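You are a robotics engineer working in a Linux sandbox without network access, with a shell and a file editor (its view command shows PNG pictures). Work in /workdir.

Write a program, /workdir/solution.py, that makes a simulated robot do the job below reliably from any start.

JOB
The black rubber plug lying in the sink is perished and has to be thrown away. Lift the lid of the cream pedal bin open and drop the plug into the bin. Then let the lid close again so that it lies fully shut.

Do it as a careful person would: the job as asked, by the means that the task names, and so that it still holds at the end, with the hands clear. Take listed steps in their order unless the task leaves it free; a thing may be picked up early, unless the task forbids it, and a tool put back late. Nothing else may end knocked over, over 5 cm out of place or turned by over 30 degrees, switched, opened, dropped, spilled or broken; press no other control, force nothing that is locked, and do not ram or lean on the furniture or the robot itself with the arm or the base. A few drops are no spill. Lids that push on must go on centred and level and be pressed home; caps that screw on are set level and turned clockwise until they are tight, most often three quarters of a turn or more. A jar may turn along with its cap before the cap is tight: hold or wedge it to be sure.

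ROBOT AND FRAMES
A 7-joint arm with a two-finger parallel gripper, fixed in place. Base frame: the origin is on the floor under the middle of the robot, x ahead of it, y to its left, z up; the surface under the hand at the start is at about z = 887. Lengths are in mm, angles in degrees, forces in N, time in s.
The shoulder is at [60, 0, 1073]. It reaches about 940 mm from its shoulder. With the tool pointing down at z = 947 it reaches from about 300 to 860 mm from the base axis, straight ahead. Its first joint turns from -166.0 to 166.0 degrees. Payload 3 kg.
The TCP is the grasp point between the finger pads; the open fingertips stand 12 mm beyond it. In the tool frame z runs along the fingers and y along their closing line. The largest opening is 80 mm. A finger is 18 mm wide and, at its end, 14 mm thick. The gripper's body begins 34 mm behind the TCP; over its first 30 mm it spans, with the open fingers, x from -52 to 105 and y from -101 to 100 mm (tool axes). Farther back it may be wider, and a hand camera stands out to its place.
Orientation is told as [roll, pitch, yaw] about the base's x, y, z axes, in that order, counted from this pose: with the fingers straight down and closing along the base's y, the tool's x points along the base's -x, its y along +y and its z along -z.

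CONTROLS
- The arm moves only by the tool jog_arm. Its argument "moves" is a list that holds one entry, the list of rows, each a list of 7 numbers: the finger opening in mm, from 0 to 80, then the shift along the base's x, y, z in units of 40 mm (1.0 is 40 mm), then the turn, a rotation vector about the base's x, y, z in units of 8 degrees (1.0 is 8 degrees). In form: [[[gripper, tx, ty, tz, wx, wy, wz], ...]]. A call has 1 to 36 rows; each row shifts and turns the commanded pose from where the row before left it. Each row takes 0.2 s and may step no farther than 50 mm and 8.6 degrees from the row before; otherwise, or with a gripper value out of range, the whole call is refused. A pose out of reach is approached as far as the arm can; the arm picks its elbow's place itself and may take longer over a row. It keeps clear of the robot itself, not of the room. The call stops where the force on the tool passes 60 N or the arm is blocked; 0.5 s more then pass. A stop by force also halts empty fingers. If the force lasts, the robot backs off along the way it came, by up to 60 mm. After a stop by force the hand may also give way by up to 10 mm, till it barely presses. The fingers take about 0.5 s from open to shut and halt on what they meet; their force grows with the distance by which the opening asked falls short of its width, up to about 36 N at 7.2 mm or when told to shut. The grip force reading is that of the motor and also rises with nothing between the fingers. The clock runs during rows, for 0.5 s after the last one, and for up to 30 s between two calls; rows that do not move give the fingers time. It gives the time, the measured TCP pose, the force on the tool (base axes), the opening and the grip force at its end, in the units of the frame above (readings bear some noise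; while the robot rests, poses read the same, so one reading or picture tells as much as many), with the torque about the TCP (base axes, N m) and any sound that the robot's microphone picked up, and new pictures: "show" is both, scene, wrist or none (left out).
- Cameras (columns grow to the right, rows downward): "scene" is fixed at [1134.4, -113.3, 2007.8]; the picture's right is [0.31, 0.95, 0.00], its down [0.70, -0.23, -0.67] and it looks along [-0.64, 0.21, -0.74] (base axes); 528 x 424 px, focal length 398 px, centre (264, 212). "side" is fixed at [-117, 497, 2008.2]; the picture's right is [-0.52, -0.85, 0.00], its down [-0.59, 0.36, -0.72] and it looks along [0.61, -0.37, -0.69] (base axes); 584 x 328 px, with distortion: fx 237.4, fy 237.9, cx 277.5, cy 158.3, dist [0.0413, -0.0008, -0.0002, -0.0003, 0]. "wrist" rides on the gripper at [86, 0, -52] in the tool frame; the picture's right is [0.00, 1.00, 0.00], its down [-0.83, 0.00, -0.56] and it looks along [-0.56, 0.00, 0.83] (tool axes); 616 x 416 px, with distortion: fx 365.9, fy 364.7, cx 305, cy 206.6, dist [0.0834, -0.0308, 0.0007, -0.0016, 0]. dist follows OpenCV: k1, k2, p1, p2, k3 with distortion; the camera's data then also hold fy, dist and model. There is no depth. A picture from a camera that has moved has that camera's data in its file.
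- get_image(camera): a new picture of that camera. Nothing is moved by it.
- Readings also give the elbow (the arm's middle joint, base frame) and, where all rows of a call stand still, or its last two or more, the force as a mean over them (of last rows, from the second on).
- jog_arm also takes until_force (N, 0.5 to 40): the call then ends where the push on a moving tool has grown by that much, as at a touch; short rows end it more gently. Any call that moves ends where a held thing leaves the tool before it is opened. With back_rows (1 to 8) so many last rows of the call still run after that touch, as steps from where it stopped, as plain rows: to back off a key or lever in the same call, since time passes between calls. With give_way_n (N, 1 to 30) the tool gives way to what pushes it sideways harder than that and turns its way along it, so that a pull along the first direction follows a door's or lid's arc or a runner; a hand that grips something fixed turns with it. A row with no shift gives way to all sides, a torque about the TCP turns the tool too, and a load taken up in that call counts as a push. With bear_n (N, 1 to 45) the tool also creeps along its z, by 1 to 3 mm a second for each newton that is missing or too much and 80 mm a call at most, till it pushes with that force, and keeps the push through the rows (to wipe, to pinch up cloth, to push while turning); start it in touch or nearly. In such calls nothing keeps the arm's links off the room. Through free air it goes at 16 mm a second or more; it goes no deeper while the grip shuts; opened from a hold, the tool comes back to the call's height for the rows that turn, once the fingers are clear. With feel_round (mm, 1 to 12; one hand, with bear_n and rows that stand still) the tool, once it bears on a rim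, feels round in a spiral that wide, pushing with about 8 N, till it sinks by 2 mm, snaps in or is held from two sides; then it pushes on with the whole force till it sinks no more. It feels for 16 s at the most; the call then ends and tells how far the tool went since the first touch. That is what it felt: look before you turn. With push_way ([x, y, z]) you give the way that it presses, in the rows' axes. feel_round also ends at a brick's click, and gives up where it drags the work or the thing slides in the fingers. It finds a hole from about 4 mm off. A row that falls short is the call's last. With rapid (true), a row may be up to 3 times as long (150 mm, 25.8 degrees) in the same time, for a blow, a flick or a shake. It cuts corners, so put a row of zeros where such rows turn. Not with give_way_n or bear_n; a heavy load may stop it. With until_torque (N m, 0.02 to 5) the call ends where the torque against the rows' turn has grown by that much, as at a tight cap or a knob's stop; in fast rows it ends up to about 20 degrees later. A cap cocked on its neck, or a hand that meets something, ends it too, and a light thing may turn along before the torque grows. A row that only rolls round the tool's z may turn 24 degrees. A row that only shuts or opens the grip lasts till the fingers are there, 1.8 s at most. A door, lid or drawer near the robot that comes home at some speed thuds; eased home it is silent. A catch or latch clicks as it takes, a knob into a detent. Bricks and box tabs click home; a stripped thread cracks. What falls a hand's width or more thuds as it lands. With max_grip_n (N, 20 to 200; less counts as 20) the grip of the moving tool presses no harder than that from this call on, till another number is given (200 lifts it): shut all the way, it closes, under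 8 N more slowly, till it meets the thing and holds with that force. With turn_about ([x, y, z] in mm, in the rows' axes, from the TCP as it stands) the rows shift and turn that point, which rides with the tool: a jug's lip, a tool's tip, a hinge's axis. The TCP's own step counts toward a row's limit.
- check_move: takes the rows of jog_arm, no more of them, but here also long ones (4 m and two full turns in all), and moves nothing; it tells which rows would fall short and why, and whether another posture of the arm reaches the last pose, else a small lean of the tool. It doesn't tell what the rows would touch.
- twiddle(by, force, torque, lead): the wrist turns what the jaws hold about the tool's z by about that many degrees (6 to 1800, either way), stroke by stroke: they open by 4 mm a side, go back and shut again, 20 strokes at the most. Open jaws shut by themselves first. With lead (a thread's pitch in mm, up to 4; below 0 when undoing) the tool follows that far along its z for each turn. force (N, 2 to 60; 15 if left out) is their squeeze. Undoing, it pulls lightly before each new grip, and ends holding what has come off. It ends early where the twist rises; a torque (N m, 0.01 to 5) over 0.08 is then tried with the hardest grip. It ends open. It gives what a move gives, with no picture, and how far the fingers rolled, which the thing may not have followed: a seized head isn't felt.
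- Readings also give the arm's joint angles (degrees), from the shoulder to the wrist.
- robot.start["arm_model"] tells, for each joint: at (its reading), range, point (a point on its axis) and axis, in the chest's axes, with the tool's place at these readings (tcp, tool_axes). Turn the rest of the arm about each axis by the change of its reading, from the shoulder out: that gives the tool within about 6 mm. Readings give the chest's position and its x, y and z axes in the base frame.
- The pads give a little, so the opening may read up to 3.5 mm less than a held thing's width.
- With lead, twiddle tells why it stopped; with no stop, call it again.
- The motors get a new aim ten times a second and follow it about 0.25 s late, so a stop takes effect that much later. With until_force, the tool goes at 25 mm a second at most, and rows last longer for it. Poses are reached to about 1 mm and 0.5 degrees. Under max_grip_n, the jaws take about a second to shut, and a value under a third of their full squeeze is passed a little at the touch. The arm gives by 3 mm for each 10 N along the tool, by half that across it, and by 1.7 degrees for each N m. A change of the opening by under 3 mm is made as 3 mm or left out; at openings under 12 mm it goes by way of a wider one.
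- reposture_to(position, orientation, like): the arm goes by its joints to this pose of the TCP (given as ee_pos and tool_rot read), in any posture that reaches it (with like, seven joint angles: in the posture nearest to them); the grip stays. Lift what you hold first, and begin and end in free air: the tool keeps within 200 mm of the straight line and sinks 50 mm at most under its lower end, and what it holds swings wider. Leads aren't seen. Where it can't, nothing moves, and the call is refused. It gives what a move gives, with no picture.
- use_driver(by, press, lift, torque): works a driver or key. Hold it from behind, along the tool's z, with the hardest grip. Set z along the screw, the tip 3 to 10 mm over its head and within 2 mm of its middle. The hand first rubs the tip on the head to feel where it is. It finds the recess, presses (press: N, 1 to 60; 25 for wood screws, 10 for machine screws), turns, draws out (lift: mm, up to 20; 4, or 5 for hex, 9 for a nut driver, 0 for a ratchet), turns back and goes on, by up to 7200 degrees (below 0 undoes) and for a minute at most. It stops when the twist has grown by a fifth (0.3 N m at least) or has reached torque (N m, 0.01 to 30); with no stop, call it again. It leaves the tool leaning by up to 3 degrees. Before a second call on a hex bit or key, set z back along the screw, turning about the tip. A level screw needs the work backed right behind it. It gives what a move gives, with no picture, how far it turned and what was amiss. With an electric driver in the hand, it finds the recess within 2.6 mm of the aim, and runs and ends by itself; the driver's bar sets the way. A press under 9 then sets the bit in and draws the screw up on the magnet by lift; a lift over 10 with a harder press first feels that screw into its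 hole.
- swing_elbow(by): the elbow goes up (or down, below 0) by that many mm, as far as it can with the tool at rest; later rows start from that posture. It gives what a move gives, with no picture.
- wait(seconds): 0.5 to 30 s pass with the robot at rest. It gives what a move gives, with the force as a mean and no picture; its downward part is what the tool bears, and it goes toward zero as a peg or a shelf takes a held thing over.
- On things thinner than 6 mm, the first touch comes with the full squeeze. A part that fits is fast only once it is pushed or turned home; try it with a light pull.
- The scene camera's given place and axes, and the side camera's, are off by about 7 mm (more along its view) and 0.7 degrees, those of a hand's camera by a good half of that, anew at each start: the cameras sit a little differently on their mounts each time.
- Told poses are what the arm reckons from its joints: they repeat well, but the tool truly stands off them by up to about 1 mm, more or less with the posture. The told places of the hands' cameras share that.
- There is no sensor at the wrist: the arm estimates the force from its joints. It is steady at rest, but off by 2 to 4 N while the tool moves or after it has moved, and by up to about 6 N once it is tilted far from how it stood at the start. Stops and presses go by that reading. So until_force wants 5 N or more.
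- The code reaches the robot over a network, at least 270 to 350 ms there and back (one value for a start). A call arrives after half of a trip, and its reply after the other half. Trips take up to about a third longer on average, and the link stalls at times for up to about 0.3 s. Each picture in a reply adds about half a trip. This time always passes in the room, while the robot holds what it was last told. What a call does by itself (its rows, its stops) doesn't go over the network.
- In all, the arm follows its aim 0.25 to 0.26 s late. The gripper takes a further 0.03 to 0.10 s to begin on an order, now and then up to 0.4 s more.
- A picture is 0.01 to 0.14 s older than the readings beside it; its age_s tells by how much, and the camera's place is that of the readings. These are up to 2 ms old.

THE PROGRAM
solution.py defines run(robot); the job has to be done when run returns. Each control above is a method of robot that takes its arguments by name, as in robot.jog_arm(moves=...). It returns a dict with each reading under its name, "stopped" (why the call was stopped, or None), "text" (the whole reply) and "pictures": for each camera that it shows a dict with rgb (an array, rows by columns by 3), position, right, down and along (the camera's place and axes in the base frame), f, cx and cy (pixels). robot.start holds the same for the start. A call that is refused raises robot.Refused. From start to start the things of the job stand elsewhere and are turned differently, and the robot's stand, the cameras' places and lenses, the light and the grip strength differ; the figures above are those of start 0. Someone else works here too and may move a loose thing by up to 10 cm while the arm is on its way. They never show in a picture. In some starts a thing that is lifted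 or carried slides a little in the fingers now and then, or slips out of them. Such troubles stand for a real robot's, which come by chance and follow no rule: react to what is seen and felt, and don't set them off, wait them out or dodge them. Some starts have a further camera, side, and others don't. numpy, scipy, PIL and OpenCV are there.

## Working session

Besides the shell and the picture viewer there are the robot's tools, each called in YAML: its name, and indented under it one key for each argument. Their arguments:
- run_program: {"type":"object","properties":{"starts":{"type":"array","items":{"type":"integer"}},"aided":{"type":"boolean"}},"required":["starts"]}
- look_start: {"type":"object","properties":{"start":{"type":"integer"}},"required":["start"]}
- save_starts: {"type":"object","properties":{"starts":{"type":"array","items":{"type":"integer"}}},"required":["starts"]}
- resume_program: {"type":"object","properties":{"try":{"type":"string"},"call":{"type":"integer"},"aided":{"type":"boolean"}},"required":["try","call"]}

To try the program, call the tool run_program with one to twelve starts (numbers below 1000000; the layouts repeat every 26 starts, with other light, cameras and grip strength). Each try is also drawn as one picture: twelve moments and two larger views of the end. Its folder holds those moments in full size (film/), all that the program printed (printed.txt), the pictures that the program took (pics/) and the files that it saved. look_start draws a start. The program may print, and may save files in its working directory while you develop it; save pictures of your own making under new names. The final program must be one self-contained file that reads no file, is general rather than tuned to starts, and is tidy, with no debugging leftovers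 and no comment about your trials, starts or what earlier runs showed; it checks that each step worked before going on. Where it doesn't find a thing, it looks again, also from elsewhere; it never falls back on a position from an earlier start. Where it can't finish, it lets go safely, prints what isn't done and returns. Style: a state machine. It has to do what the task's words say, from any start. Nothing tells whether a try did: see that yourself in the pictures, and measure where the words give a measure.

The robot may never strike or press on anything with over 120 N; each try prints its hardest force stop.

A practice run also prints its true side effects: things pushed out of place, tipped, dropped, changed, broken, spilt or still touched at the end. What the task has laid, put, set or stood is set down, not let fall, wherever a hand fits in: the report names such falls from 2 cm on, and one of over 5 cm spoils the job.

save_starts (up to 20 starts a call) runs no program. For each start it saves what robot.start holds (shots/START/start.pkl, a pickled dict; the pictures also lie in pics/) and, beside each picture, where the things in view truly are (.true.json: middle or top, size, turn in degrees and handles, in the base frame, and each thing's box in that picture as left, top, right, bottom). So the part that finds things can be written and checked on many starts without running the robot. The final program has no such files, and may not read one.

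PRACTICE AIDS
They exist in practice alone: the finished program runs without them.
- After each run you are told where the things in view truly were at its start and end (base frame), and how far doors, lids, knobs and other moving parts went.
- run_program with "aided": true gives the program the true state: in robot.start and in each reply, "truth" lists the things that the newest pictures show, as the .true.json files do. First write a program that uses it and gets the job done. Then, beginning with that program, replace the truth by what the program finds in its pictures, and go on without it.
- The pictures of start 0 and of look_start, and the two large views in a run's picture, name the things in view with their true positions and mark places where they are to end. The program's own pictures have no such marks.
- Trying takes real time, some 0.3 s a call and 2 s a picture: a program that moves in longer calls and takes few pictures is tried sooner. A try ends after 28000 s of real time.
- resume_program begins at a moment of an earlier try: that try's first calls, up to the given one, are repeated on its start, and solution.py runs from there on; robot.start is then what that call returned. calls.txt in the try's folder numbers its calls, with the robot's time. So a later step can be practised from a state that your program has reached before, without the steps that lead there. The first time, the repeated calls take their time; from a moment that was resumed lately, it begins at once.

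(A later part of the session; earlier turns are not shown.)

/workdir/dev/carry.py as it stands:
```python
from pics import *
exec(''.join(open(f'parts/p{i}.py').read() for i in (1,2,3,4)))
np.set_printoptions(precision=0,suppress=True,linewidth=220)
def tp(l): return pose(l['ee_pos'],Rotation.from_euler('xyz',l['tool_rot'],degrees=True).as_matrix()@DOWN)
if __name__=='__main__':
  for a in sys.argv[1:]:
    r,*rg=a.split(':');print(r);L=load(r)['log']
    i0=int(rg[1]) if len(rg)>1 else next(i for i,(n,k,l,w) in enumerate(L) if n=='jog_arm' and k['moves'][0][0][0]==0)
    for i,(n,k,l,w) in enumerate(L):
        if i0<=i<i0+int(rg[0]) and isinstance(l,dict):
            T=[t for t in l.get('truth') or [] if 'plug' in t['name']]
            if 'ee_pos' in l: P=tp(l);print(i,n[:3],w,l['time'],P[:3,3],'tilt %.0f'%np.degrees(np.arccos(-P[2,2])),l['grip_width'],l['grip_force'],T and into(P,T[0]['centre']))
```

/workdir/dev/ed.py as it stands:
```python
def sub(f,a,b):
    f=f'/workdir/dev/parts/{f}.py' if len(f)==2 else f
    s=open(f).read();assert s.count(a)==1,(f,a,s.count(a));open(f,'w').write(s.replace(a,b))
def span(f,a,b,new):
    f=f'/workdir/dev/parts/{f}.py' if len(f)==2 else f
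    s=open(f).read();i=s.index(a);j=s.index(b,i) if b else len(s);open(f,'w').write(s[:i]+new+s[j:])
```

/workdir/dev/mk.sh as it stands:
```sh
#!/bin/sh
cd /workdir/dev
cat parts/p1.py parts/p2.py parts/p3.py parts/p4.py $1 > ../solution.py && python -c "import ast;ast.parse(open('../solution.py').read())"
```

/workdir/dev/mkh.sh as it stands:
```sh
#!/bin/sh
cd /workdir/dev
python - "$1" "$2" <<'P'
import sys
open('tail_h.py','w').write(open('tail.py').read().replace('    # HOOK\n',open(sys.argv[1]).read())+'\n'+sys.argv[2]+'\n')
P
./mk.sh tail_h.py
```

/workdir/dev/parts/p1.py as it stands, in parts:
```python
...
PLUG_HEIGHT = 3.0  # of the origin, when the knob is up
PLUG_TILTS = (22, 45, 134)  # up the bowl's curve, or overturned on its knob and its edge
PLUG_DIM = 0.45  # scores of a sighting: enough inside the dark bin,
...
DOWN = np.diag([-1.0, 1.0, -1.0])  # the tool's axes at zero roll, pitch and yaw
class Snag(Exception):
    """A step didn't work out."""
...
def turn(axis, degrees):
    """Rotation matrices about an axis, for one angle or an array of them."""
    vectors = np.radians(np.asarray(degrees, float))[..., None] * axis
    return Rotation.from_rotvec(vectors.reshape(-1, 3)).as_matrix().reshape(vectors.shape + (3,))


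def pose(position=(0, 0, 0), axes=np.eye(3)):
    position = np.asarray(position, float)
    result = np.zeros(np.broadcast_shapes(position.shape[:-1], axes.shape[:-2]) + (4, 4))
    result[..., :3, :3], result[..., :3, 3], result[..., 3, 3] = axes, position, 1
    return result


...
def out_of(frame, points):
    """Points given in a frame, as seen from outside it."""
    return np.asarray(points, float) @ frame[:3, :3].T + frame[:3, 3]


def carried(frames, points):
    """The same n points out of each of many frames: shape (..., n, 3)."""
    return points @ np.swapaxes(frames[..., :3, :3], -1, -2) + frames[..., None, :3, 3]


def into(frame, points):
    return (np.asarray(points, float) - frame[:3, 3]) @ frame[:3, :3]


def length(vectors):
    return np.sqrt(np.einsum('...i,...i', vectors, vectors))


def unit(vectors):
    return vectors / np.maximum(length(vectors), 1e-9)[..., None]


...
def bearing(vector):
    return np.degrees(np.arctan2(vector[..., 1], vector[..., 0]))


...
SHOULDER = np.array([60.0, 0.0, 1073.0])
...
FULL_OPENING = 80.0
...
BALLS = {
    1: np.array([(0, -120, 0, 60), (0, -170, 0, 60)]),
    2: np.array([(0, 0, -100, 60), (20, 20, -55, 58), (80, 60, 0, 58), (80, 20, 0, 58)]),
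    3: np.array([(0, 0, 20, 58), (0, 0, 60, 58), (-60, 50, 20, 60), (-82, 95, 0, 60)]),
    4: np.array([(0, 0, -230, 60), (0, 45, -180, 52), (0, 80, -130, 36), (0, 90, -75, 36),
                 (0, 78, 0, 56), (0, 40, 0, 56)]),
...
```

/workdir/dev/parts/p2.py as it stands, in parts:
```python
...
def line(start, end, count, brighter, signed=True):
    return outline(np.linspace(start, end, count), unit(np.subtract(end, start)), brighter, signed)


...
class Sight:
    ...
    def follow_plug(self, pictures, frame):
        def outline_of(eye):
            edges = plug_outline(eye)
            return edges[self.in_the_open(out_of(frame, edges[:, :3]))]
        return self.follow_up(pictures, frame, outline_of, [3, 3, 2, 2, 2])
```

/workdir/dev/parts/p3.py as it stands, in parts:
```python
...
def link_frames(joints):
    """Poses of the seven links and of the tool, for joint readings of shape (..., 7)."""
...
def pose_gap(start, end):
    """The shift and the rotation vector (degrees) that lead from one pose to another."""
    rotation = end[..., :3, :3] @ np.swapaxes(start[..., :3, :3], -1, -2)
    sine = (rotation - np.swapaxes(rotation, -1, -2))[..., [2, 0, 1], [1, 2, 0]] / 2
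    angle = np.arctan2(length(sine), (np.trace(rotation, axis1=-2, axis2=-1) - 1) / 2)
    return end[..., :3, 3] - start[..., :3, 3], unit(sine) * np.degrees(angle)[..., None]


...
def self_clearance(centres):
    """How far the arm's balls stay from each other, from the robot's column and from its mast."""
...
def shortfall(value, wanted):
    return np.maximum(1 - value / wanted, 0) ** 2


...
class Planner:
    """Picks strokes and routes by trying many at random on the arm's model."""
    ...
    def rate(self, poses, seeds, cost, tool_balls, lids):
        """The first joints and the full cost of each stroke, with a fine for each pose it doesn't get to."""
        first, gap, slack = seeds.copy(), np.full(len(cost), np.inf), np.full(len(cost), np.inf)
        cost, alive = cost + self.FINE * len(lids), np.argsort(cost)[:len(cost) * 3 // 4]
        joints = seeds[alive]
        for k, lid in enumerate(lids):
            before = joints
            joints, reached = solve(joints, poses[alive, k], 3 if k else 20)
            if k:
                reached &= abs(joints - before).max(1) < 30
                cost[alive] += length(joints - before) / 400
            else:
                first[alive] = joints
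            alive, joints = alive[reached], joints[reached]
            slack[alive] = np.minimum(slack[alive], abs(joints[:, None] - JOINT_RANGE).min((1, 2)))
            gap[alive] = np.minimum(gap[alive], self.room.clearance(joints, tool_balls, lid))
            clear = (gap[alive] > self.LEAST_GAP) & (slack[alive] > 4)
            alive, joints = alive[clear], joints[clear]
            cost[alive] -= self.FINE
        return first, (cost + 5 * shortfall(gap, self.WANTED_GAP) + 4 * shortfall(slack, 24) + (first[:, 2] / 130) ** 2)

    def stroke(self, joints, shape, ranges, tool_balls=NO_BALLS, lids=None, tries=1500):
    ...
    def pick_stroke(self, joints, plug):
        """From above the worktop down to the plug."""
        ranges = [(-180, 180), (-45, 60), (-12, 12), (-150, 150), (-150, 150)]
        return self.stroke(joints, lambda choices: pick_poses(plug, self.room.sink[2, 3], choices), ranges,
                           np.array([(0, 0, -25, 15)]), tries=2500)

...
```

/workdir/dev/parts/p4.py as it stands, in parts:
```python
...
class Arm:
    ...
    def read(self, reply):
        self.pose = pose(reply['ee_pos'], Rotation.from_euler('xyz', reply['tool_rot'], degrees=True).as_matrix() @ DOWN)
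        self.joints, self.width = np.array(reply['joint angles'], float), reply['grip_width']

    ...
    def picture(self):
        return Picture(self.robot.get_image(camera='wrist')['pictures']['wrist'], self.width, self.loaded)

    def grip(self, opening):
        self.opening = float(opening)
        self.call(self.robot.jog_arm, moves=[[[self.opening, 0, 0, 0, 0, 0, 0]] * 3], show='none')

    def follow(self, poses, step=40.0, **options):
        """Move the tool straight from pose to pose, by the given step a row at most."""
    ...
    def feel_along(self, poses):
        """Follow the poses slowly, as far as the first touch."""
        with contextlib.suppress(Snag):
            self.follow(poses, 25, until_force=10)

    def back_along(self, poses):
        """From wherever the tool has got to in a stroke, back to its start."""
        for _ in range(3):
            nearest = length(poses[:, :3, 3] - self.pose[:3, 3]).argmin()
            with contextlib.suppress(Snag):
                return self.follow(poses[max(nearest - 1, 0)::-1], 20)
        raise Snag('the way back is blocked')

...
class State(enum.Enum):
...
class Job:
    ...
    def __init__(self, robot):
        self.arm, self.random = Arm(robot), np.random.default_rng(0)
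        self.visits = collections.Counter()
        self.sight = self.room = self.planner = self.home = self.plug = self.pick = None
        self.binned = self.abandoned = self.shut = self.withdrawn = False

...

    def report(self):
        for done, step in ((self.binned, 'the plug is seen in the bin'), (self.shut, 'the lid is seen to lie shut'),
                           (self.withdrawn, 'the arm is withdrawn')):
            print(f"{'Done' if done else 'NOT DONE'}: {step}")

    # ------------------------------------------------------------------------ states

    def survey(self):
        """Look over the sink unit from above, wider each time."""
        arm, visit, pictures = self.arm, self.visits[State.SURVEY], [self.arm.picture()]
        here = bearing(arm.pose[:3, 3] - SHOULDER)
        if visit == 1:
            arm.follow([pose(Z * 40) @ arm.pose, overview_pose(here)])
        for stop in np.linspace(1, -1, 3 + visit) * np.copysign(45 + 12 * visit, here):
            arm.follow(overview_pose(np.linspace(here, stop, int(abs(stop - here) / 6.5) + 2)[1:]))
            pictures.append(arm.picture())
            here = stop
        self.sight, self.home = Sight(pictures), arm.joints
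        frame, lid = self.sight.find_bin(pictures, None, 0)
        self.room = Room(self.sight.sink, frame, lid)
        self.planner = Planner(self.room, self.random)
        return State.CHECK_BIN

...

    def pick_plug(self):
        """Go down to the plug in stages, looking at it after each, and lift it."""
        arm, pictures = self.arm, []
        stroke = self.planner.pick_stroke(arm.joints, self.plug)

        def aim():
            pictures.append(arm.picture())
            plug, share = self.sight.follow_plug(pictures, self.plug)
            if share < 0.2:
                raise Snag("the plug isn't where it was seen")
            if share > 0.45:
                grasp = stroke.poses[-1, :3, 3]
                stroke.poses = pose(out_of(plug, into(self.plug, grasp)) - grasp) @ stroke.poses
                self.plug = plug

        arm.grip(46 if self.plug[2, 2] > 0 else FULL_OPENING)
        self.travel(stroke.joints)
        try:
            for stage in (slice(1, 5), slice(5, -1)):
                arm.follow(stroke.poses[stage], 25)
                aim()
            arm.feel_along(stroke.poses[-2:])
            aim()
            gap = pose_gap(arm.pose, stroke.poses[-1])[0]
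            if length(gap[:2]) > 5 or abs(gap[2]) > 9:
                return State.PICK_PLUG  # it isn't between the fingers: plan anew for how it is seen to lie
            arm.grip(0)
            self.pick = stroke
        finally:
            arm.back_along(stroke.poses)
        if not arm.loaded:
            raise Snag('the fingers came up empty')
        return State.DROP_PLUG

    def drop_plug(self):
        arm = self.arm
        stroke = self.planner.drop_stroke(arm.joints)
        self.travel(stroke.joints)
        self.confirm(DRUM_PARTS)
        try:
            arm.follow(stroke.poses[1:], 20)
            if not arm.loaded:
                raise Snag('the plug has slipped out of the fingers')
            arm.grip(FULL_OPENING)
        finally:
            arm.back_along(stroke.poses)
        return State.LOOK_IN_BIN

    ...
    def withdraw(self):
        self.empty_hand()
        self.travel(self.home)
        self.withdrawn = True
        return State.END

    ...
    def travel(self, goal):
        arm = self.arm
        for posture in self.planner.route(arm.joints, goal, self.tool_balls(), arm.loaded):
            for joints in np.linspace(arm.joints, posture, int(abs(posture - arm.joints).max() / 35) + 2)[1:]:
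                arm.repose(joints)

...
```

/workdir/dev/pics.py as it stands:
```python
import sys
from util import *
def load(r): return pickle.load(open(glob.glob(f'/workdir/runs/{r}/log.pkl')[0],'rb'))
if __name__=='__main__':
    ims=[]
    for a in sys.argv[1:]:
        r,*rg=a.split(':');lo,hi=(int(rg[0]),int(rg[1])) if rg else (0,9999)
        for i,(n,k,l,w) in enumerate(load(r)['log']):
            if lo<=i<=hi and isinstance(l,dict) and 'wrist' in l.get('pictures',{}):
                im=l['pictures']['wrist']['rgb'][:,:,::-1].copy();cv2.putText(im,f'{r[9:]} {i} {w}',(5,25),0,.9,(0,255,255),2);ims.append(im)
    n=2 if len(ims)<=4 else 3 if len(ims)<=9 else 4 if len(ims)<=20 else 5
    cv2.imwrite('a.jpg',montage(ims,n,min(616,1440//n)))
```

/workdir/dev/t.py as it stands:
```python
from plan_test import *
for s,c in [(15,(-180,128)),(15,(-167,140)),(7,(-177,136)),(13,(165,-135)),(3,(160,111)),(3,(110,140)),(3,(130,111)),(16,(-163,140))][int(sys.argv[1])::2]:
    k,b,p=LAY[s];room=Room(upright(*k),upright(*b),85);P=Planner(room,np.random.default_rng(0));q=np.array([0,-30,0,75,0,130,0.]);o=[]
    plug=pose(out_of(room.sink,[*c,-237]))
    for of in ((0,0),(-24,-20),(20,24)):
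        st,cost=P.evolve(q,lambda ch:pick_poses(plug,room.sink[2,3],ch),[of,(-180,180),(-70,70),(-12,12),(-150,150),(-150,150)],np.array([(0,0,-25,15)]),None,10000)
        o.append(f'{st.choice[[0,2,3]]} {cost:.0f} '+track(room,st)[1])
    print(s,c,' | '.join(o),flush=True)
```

```bash
cd /workdir/dev && cat > picks.py <<'E'
import sys,glob,re
for d in sorted(sum((glob.glob(f'/workdir/runs/{a}*/notes.txt') for a in sys.argv[1:]),[])):
    print('##',d[14:-10])
    for blk in re.split(r'(?m)^(?=\d+ t\d+ == )',open(d).read()):
        if not blk: continue
        h=blk.split('\n')[0];sc=re.findall(r'score (\S+)',blk)
        if 'look_in' in h: print('bin',*sc,end='; ')
        if 'find_plug' in h: print('find',*sc,end='; ')
        if 'pick_plug' in h:
            P=re.findall(r'plug \[(.*?)\] \((\d+), array\((.*?)\)\) up (\S+) share (\S+)',blk)
            print('@'+h.split()[0],P and ('T'+P[0][1],[round(x) for x in eval(P[0][2])],P[-1][3],'e',[round(float(x)) for x in P[-1][0].split()][:2]),*[p[4] for p in P],'w',*re.findall(r'grip 0 (\S+)',blk),'LEFT'*('left the tool' in blk),*[s[:22] for s in re.findall('SNAG (.*)',blk)])
    print()
E
python picks.py 017 | tr -d "',"
```

```text
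## 017_start207
find 0.99; @40 (T0 [-62 28 -226] 1.00 e [1 0]) 0.92 0.85 0.67 w 18.3 0.0 
bin 0.18 0.32; find 1.00; @73 (T0 [3 134 -226] 1.00 e [0 1]) 0.85 0.75 0.22 w 18.3 0.0 
bin 0.25 0.21; find 0.53 0.49 0.21 0.94; @118 (T0 [-211 -392 14] 1.00 e [0 1]) 0.98 0.97 0.88 w 18.3 0.0 
bin 0.19 0.14; find 1.00; @148 (T136 [95 -33 -225] -0.72 e [-2 -6]) 0.91 0.93 0.29 w 59.5 
bin 0.54; 
## 017_start33
find 1.00; @39 (T0 [-97 88 -225] 1.00 e [44 -34]) 0.93 0.01 w  the plug isnt where i
find 1.00; @50 (T0 [-151 86 -225] 1.00 e [1 -1]) 0.94 0.95 0.93 w 17.4 0.0 
bin 0.20 0.19; find 0.95; @81 (T0 [34 63 -224] 1.00 e [0 0]) 0.86 0.93 0.60 w 18.2 0.0 
bin 0.26 0.23; find 0.95; @113 (T0 [-3 71 -225] 1.00 e [1 1]) 0.89 0.94 0.87 w 17.9 0.0 
bin 0.25 0.24; find 0.99; @143 (T136 [24 39 -223] -0.72 e [4 -6]) 0.95 0.90 0.31 w 59.0 
bin 0.79; 
## 017_start34
find 1.00; @39 (T0 [40 68 -226] 1.00 e [1 0]) 0.94 0.92 0.73 w 17.5 0.0 
bin 0.25 0.28; find 1.00; @74 (T136 [-45 76 -224] -0.75 e [8 -4]) 0.92 0.83 0.53 w 57.8 0.0 
bin 0.32 0.23; find 0.45 0.52 0.94; @120 (T0 [-157 -348 14] -0.75 e [0 6]) 0.34 0.23 0.27 w 14.8 0.0 
bin 0.28 0.25; find 0.96; @161 (T22 [60 -149 -215] 0.99 e [0 -8]) 0.60 0.61 0.33 w 17.6 
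bin 0.77; 
## 017_start37
find 1.00; @42 (T0 [74 -21 -225] 1.00 e [0 1]) 0.88 0.92 0.43 w 17.6 0.0 
bin 0.24 0.34; find 0.82; @85 (T7 [7 14 -221] 1.00 e [-4 -2]) 0.77 0.49 0.22 w 17.2 0.0 
bin 0.18 0.22; find 0.97; @121 (T0 [2 61 -224] 1.00 e [0 -1]) 0.91 0.90 0.75 w 17.6 0.0 
bin 0.16 0.23; find 0.85; @161 (T136 [-84 -56 -221] 0.70 e [-7 -4]) 0.84 0.77 0.45 w 0.0  the fingers came up em
find 0.89; @175 (T136 [-84 -56 -221] 0.71 e [-7 -4]) 0.82 0.77 0.21 w 0.0  the fingers came up em
find 0.89; @189 (T136 [-84 -56 -221] -0.72 e [-6 -3]) 1.00 1.00 0.37 w 58.4 
bin 0.67; 
## 017_start41
find 1.00; @37 (T0 [-112 83 -226] 1.00 e [1 0]) 0.92 0.88 0.85 w 17.5 0.0 
bin 0.16 0.18; find 1.00; @71 (T136 [130 -56 -223] -0.64 e [4 8]) 0.29 0.03 w  the plug isnt where i
find 0.99; @82 (T136 [130 -56 -223] 0.73 e [3 8]) 0.72 0.39 0.24 w 0.0  the fingers came up em
find 0.88; @96 (T136 [130 -57 -223] 0.73 e [5 7]) 0.72 0.41 0.54 w 0.0  the fingers came up em
find 0.99; @110 (T136 [130 -57 -223] 0.73 e [6 6]) 0.74 0.35 0.17 w  the plug isnt where i
find 1.00; @124 (T136 [129 -57 -223] 0.73 e [5 6]) 0.70 0.39 0.55 w 0.0  the fingers came up em
find 0.95; @138 (T136 [129 -57 -223] -0.70 e [5 7]) 0.82 0.52 0.56 w 58.1 0.0 
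bin 0.19 0.22; find 0.93; @179 (T136 [-49 -55 -223] -0.74 e [-3 6]) 0.69 0.55 0.29 w 58.1 0.0 
bin 0.15 0.14; find 0.51 0.44 0.29 0.95; @217 (T136 [-196 -414 16] -0.70 e [1 -2]) 0.04 w  the plug isnt where i
find 0.42 0.41 0.33 1.00; @234 (T136 [-196 -414 16] -0.74 e [0 -8]) 0.98 0.96 0.63 w 58.1 
bin 0.75; 
```

```bash
cd /workdir/dev && python - <<'E'
from ed import *
sub('p1',"(22, 45, 134)","(24, 134)")
span('p4','    def pick_plug','    def drop_plug','''    def pick_plug(self):
        """Go down to the plug in stages, looking at it after each, and lift it."""
        arm, pictures = self.arm, []
        stroke = self.planner.pick_stroke(arm.joints, self.plug)

        def aim():
            pictures.append(arm.picture())
            plug, share = self.sight.follow_plug(pictures, self.plug)
            if share > 0.45:
                grasp = stroke.poses[-1, :3, 3]
                stroke.poses = pose(out_of(plug, into(self.plug, grasp)) - grasp) @ stroke.poses
                self.plug = plug
            return share

        arm.grip(46 if self.plug[2, 2] > 0 else FULL_OPENING)
        self.travel(stroke.joints)
        try:
            arm.follow(stroke.poses[1:5], 25)
            aim()
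            arm.follow(stroke.poses[5:-1], 25)
            if aim() < 0.15:
                raise Snag("the plug isn't where it was seen")
            arm.feel_along(stroke.poses[-2:])
            aim()
            gap = pose_gap(arm.pose, stroke.poses[-1])[0]
            if length(gap[:2]) > 5 or abs(gap[2]) > 9:
                return State.PICK_PLUG  # it isn't between the fingers: plan anew for how it is seen to lie
            arm.grip(0)
            self.pick = stroke
        finally:
            arm.back_along(stroke.poses)
        if not arm.loaded:
            raise Snag('the fingers came up empty')
        return State.DROP_PLUG

''')
E
cat > post.py <<'E'
from carry import *
R=[];ref=[]
for d in sorted(sum((glob.glob(f'/workdir/runs/{a}*/log.pkl') for a in sys.argv[1:]),[])):
    L=pickle.load(open(d,'rb'))['log']
    for i,(n,k,l,w) in enumerate(L):
        if n=='reposture_to':
            like=np.array(k['like'])
            if isinstance(l,dict):
                q1=np.array(l['joint angles']);A=link_frames(np.linspace(q,like,9))[...,:3,3];B=link_frames(np.linspace(q,q1,9))[...,:3,3]
                R.append((length(A-B)[:,3].max(),length(A-B)[:,7].max(),l['time']-t,d[14:-8],i,w,q,like,q1))
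            else: ref.append((d[14:-8],i,w,q,like,np.array(L[i+1][2]['joint angles'])))
        if isinstance(l,dict) and 'joint angles' in l: q=np.array(l['joint angles']);t=l['time']
print(len(R),len(ref),np.percentile([r[0] for r in R],[50,90,99]),np.percentile([r[1] for r in R],[50,90,99]))
for j in (0,1):
    for r in sorted(R,key=lambda r:-r[j])[:7]: print('%.0f %.0f %.1f'%r[:3],*r[3:])
    print()
for r in ref[:8]: print(*r)
E
python post.py 011 012 013 015 016 017
```

```text
2509 40 [  2.   6. 102.] [ 1.  3. 17.]
227 10 2.3 012_start7 73 check_bin [-94. -77.  63. 148. -29.  37.  -9.] [-93. -87.  60. 148. -16.  44.   6.] [-69. -52.  50. 144. -58.  69.  36.]
223 30 2.3 011_start16 62 find_bin [  53.  -43.  -47.   91.  -26.   85. -124.] [  58.  -75.  -24.  103.  -56.   88. -100.] [   9.  -52.  -28.  107.   -6.   66. -131.]
219 79 3.3 015_start40 177 check_bin [ 56. -27.  15. 110. -73. 111. -80.] [ 55. -60. -16. 106. -40.  91. -70.] [  -1.  -51.   -6.  108.    3.   78. -102.]
210 30 2.3 017_start37 16 check_bin [ 25. -65. -28.  98. -44. 106. -48.] [ 40. -73. -35.  90. -52. 111. -71.] [  -3.  -40.  -46.   94.   -8.   89. -100.]
197 49 2.0 013_start49 15 check_bin [ 42. -52. -15.  93. -51. 132.  -6.] [ 55. -73. -23.  77. -52. 137. -16.] [  7. -44. -45.  83. -13. 113. -50.]
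193 40 2.6 012_start11 15 check_bin [ 24. -62. -23.  99. -45. 109. -34.] [ 45. -72. -35.  85. -54. 116. -67.] [  4. -40. -50.  89. -12.  94. -94.]
180 29 1.8 017_start207 142 look_in_bin [ 95. -64. -31.  99. -60. 113. -87.] [ 108.  -71.  -37.  122.  -74.  114. -105.] [  74.  -50.  -33.  125.  -53.   85. -117.]

28 94 1.4 015_start47 85 check_bin [-10.  -1. -19.  62. -31. 110. -55.] [-44.  -1.  -9.  59.  -2. 105. -80.] [-11.  -2. -20.  63. -30. 109. -56.]
219 79 3.3 015_start40 177 check_bin [ 56. -27.  15. 110. -73. 111. -80.] [ 55. -60. -16. 106. -40.  91. -70.] [  -1.  -51.   -6.  108.    3.   78. -102.]
197 49 2.0 013_start49 15 check_bin [ 42. -52. -15.  93. -51. 132.  -6.] [ 55. -73. -23.  77. -52. 137. -16.] [  7. -44. -45.  83. -13. 113. -50.]
171 44 2.2 015_start42 163 check_bin [  26.  -70.  -17.  113.  -37.   67. -114.] [  58.  -73.  -36.   94.  -39.   80. -130.] [  24.  -48.  -45.   96.    4.   70. -157.]
193 40 2.6 012_start11 15 check_bin [ 24. -62. -23.  99. -45. 109. -34.] [ 45. -72. -35.  85. -54. 116. -67.] [  4. -40. -50.  89. -12.  94. -94.]
126 35 2.1 015_start47 234 check_bin [  32.  -68.  -76.  106.    7.   71. -166.] [  10.  -66.  -59.  122.   -7.   50. -158.] [  -6.  -45.  -56.  121.   25.   54. -180.]
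170 35 1.8 015_start40 194 check_bin [ 57. -39.  -4. 106. -47. 112. -22.] [ 69. -66. -24. 111. -41. 103. -27.] [ 31. -53. -20. 113. -15.  88. -50.]

012_start10 31 check_bin [ 66.  -3.  13.  68. -63. 136. -35.] [ 89.  12.   2.  65. -85. 144. -62.] [ 76.  12.  20.  65. -89. 147. -61.]
012_start11 62 check_bin [   9.  -62.  -25.  112.  -36.   80. -128.] [  12.  -74.   -0.  137.  -69.   80. -104.] [  -5.  -74.    2.  138.  -59.   67. -110.]
012_start15 31 check_bin [ 24.  -7.   4.  73. -46. 109. -42.] [ 39.   4.  10.  74. -78. 118. -58.] [ 34.   5.  16.  74. -79. 119. -57.]
012_start17 31 check_bin [ 28. -22.   4.  82. -35. 117. -34.] [ 50. -12.  14.  84. -67. 128. -33.] [ 32. -14.  28.  85. -63. 124. -35.]
012_start17 86 check_bin [ 51. -34.  -3. 111. -51. 109. -34.] [ 44. -60. -13. 118. -34.  93. -29.] [ 50. -61. -14. 118. -38.  96. -26.]
012_start4 33 check_bin [ 37. -12.   7.  82. -55. 126. -46.] [ 51.  -1.  12.  83. -79. 134. -61.] [ 44.  -1.  20.  83. -79. 134. -61.]
012_start6 31 check_bin [ 33.  -4.  11.  69. -54. 124. -39.] [ 58.   8.   4.  67. -80. 132. -55.] [ 44.   8.  20.  67. -83. 133. -55.]
012_start6 73 check_bin [ 32.  -1.   9.  76. -56. 120. -66.] [ 56.   7.   5.  75. -84. 123. -95.] [ 44.   7.  19.  75. -86. 125. -95.]
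```

```bash
cd /workdir/dev && sed -n '1,/^print(len(R)/p' post.py > t.py && cat >> t.py <<'E'
Q=np.array([r[7] for r in R]);Q1=np.array([r[8] for r in R]);dev=np.array([r[0] for r in R])
def mg(Q):
    F=link_frames(Q);C=np.concatenate([carried(F[...,k,:,:],b[:,:3]) for k,b in BALLS.items()],-2);return self_clearance(C),F[:,3,:3,3]
g,E=mg(Q);g1,E1=mg(Q1)
for lo,hi in zip([-50,10,20,30,40,50,60],[10,20,30,40,50,60,999]): m=(g>=lo)&(g<hi);print(lo,hi,m.sum(),(dev[m]>25).sum())
for lo in range(-100,-20,10): m=(Q[:,1]>=lo)&(Q[:,1]<lo+10);print('q2',lo,m.sum(),(dev[m]>25).sum())
im=np.full((600,1200,3),255,np.uint8)
for e,e1,d in zip(E,E1,dev):
    for k,(a,b) in enumerate([(e[0]+350,300-e[1]*.8),(e[0]+950,1500-e[2])]):
        cv2.circle(im,(int(a),int(b)),3 if d>25 else 1,(0,0,255) if d>25 else (0,0,0),-1)
    if d>25: cv2.line(im,(int(e[0]+350),int(300-e[1]*.8)),(int(e1[0]+350),int(300-e1[1]*.8)),(0,160,0))
cv2.circle(im,(350-150,int(300-175*.8)),30,(255,0,0));cv2.circle(im,(410,300),8,(255,0,0))
cv2.imwrite('a.jpg',im)
E
python t.py 011 012 013 015 016 017
```

```text
2509 40 [  2.   6. 102.] [ 1.  3. 17.]
-50 10 6 0
10 20 19 0
20 30 22 0
30 40 287 7
40 50 831 14
50 60 1077 24
60 999 267 14
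q2 -100 0 0
q2 -90 6 4
q2 -80 18 13
q2 -70 52 24
q2 -60 79 13
q2 -50 144 2
q2 -40 207 0
q2 -30 312 0
```

View /workdir/dev/a.jpg

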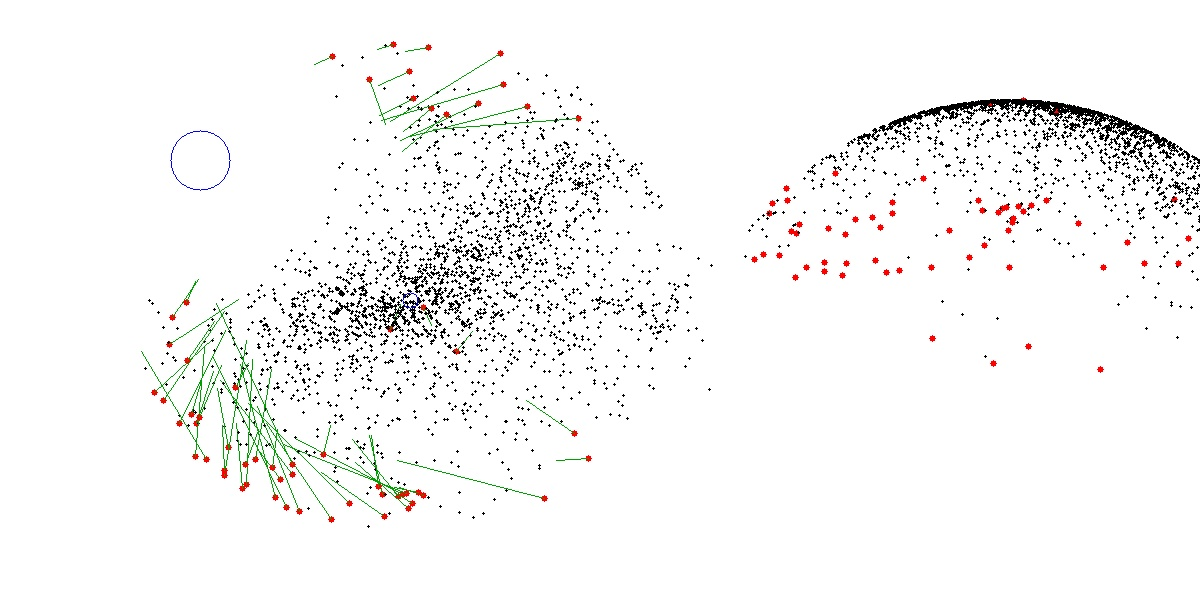

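```bash
cd /workdir/dev && sed -n '1,/^print(len(R)/p' post.py > t.py && cat >> t.py <<'E'
Q=np.array([r[7] for r in R]);Q1=np.array([r[8] for r in R]);dev=np.array([r[0] for r in R]);W=np.array([r[5] for r in R])
def sw(Q):
    F=link_frames(Q)[...,:3,3];a=unit(F[:,5]-SHOULDER);e=F[:,3]-SHOULDER;e=e-a*(e*a).sum(1)[:,None];u=unit(Z-a*a[:,2:]);return np.degrees(np.arccos((unit(e)*u).sum(1).clip(-1,1))),F[:,3,2],F[:,5,2],F[:,7,2],length(e)
s,ez,wz,tz,rad=sw(Q);s1,ez1,*_=sw(Q1)
def h(n,v,b): print(n,*['%d:%d/%d'%(lo,((v>=lo)&(v<hi)&(dev>20)).sum(),((v>=lo)&(v<hi)).sum()) for lo,hi in zip(b,b[1:])])
h('swivel',s,range(0,130,10));h('ez',ez,range(1100,1420,20));h('ez-wz',ez-wz,range(-600,400,50));h('ez-tz',ez-tz,range(-600,400,50));h('tz',tz,range(900,1900,100))
for i in np.argsort(-dev)[:60:4]: print('%.0f sw %.0f>%.0f ez %.0f>%.0f wz %.0f tz %.0f'%(dev[i],s[i],s1[i],ez[i],ez1[i],wz[i],tz[i]),W[i])
print(collections.Counter(W[dev>25]))
E
python t.py 011 012 013 015 016 017
```

```text
2509 40 [  2.   6. 102.] [ 1.  3. 17.]
swivel 0:2/1800 10:2/295 20:0/131 30:2/75 40:0/38 50:9/33 60:6/20 70:8/27 80:19/35 90:6/18 100:8/17 110:3/9
ez 1100:0/0 1120:2/3 1140:1/2 1160:1/3 1180:1/9 1200:0/5 1220:14/28 1240:6/49 1260:15/82 1280:21/127 1300:2/152 1320:2/189 1340:1/271 1360:0/445 1380:3/1144
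ez-wz -600:0/0 -550:0/0 -500:0/0 -450:0/0 -400:1/33 -350:15/262 -300:16/351 -250:9/319 -200:12/267 -150:9/256 -100:4/181 -50:1/136 0:2/136 50:0/161 100:0/189 150:0/160 200:0/42 250:0/13 300:0/3
ez-tz -600:0/0 -550:0/0 -500:0/1 -450:0/2 -400:0/2 -350:1/15 -300:5/43 -250:6/95 -200:16/273 -150:8/289 -100:11/273 -50:11/263 0:6/239 50:1/232 100:1/129 150:1/60 200:2/91 250:0/136 300:0/197
tz 900:0/263 1000:4/286 1100:4/84 1200:8/312 1300:21/440 1400:21/555 1500:11/484 1600:0/58 1700:0/9
227 sw 90>48 ez 1130>1310 wz 1251 tz 1281 check_bin
197 sw 140>71 ez 1240>1340 wz 1602 tz 1446 check_bin
170 sw 97>54 ez 1269>1326 wz 1570 tz 1427 check_bin
160 sw 100>59 ez 1246>1342 wz 1527 tz 1501 check_bin
142 sw 85>52 ez 1258>1328 wz 1493 tz 1368 check_bin
132 sw 88>53 ez 1291>1325 wz 1589 tz 1442 check_bin
106 sw 69>46 ez 1277>1332 wz 1437 tz 1327 check_bin
95 sw 77>55 ez 1270>1323 wz 1472 tz 1316 look_in_bin
84 sw 82>61 ez 1276>1326 wz 1503 tz 1394 look_in_bin
77 sw 60>44 ez 1300>1341 wz 1411 tz 1349 check_bin
59 sw 57>44 ez 1296>1320 wz 1447 tz 1400 check_bin
45 sw 78>68 ez 1281>1302 wz 1518 tz 1369 pick_plug
37 sw 57>48 ez 1327>1345 wz 1480 tz 1337 look_in_bin
29 sw 36>29 ez 1311>1318 wz 1447 tz 1344 check_bin
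27 sw 86>81 ez 1162>1178 wz 1331 tz 1130 pick_plug
Counter({np.str_('check_bin'): 37, np.str_('look_in_bin'): 10, np.str_('pick_plug'): 5, np.str_('find_bin'): 3, np.str_('drop_plug'): 2, np.str_('open_lid'): 2})
```

```bash
cd /workdir/dev && python - <<'E'
from ed import *
sub('p3',"""        return first, (cost + 5 * shortfall(gap, self.WANTED_GAP) + 4 * shortfall(slack, 24) + (first[:, 2] / 130) ** 2)
""","""        cost += (first[:, 2] / 130) ** 2 + 3 * link_frames(first)[:, 3, 2, 2] ** 2  # the arm likes its elbow up
        return first, cost + 5 * shortfall(gap, self.WANTED_GAP) + 4 * shortfall(slack, 24)
""")
span('p4',"    def report","    # -----","""    def report(self):
        undone = [what for done, what in ((self.binned, 'the plug has not been seen in the bin'),
                                          (self.shut, 'the lid has not been seen to lie shut'),
                                          (not self.at_work, 'the arm has not been withdrawn')) if not done]
        print(f"Not done: {'; '.join(undone)}." if undone else 'Done: the plug lies in the bin and the lid is shut.')

""")
sub('p4',"self.shut = self.withdrawn = False","self.shut = self.at_work = False")
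sub('p4',"self.withdrawn = True","self.at_work = False")
sub('p4',"        self.planner = Planner(self.room, self.random)\n","        self.planner, self.at_work = Planner(self.room, self.random), True\n")
E
cat > hook_push.py <<'E'
    ol = job.open_lid
    def ol2():
        arm = job.arm
        if job.visits[State.OPEN_LID] == 1:
            K = job.room.sink; c = job.room.bin[:3, 3]; d = K[:3, 0]
            def shape(ch): return pose(np.broadcast_to(c - d * 175 + Z * 80, (len(ch), 3)), turn(Z, bearing(d) + ch[:, 0]) @ turn(Y, -ch[:, 1]) @ turn(Z, ch[:, 2]) @ DOWN)[:, None], ch[:, 0] * 0
            st = job.planner.stroke(arm.joints, shape, [(-20, 20), (40, 60), (-10, 10)])
            arm.grip(0); job.travel(st.joints); P = arm.pose
            arm.follow([pose(d * 110) @ P], 5); arm.follow([P]); arm.grip(80)
        return ol()
    job.open_lid = ol2
E
./mkh.sh hook_push.py ""
```

```text
(no output)
```

run_program:
  starts: [52,63]
  aided: true

```text
start 52: the program ran to its end; ended at 219 s after 101 calls; force stops 0; side effects: bin was pushed out of place; picture: runs/018_start52/film.png
truly, at the start (base frame, mm): pedal bin lid middle [669.0, 101.0, 1250.0], turned to -0.0 degrees (shut 0.0, open 94.0); sink plug middle [467.0, 497.0, 661.0], turned 59.0 degrees; pedal bin middle [668.0, 100.0, 1059.0], turned 178.0 degrees
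truly, at the end (base frame, mm): pedal bin lid middle [719.0, 149.0, 1250.0], turned to -0.0 degrees (shut 0.0, open 94.0); sink plug middle [718.0, 152.0, 925.0], turned 33.0 degrees; pedal bin middle [719.0, 148.0, 1059.0], turned 179.0 degrees
truly, parts that move: pedal bin lid turns from 0 (shut) to 94 (open) degrees: -0 at the start, -0 to 85.3 on the way, -0 at the end; pedal turns from 0 (shut) to 6 (open) degrees: -0 at the start, -0 to -0 on the way, -0 at the end; extractor switch turns from -10 (shut) to 10 (open) degrees: -10 at the start, -10 to -10 on the way, -10 at the end; water heat dial turns from 0 (shut) to 210 (open) degrees: 70 at the start, 70 to 70 on the way, 70 at the end; mixer lever turns from 0 (shut) to 28 (open) degrees: -0 at the start, -0 to -0 on the way, -0 at the end; mixer spout turns from -45 (shut) to 45 (open) degrees: 19 at the start, 19 to 19 on the way, 19 at the end; mixer head turns from -60 (shut) to 60 (open) degrees: -60 at the start, -60 to -60 on the way, -60 at the end; gas cock turns from 0 (shut) to 90 (open) degrees: 90 at the start, 90 to 90 on the way, 90 at the end
OPEN_LID: no clear way leads there
Done: the plug lies in the bin and the lid is shut.

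start 63: the program ran to its end; ended at 282 s after 135 calls; force stops 0; side effects: bin was pushed out of place; picture: runs/018_start63/film.png
truly, at the start (base frame, mm): pedal bin lid middle [432.0, -368.0, 1241.0], turned to -0.0 degrees (shut 0.0, open 94.0); sink plug middle [743.0, -196.0, 652.0], turned -160.0 degrees; pedal bin middle [433.0, -367.0, 1050.0], turned -14.0 degrees
truly, at the end (base frame, mm): pedal bin lid middle [477.0, -415.0, 1241.0], turned to -0.0 degrees (shut 0.0, open 94.0); sink plug middle [478.0, -406.0, 916.0], turned 124.0 degrees; pedal bin middle [478.0, -414.0, 1050.0], turned -12.0 degrees
truly, parts that move: pedal bin lid turns from 0 (shut) to 94 (open) degrees: -0 at the start, -0 to 85.4 on the way, -0 at the end; extractor switch turns from -10 (shut) to 10 (open) degrees: -10 at the start, -10 to -10 on the way, -10 at the end; pedal turns from 0 (shut) to 6 (open) degrees: -0 at the start, -0 to -0 on the way, -0 at the end; water heat dial turns from 0 (shut) to 210 (open) degrees: 70 at the start, 70 to 70 on the way, 70 at the end; water heater switch turns from -10 (shut) to 10 (open) degrees: 10 at the start, 10 to 10 on the way, 10 at the end; mixer spout turns from -45 (shut) to 45 (open) degrees: 19 at the start, 19 to 19 on the way, 19 at the end; mixer head turns from -60 (shut) to 60 (open) degrees: -60 at the start, -60 to -60 on the way, -60 at the end; mixer lever turns from 0 (shut) to 28 (open) degrees: -0 at the start, -0 to -0 on the way, -0 at the end
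OPEN_LID: the bin or its lid isn't where it was seen
PICK_PLUG: the plug isn't where it was seen
Done: the plug lies in the bin and the lid is shut.
```

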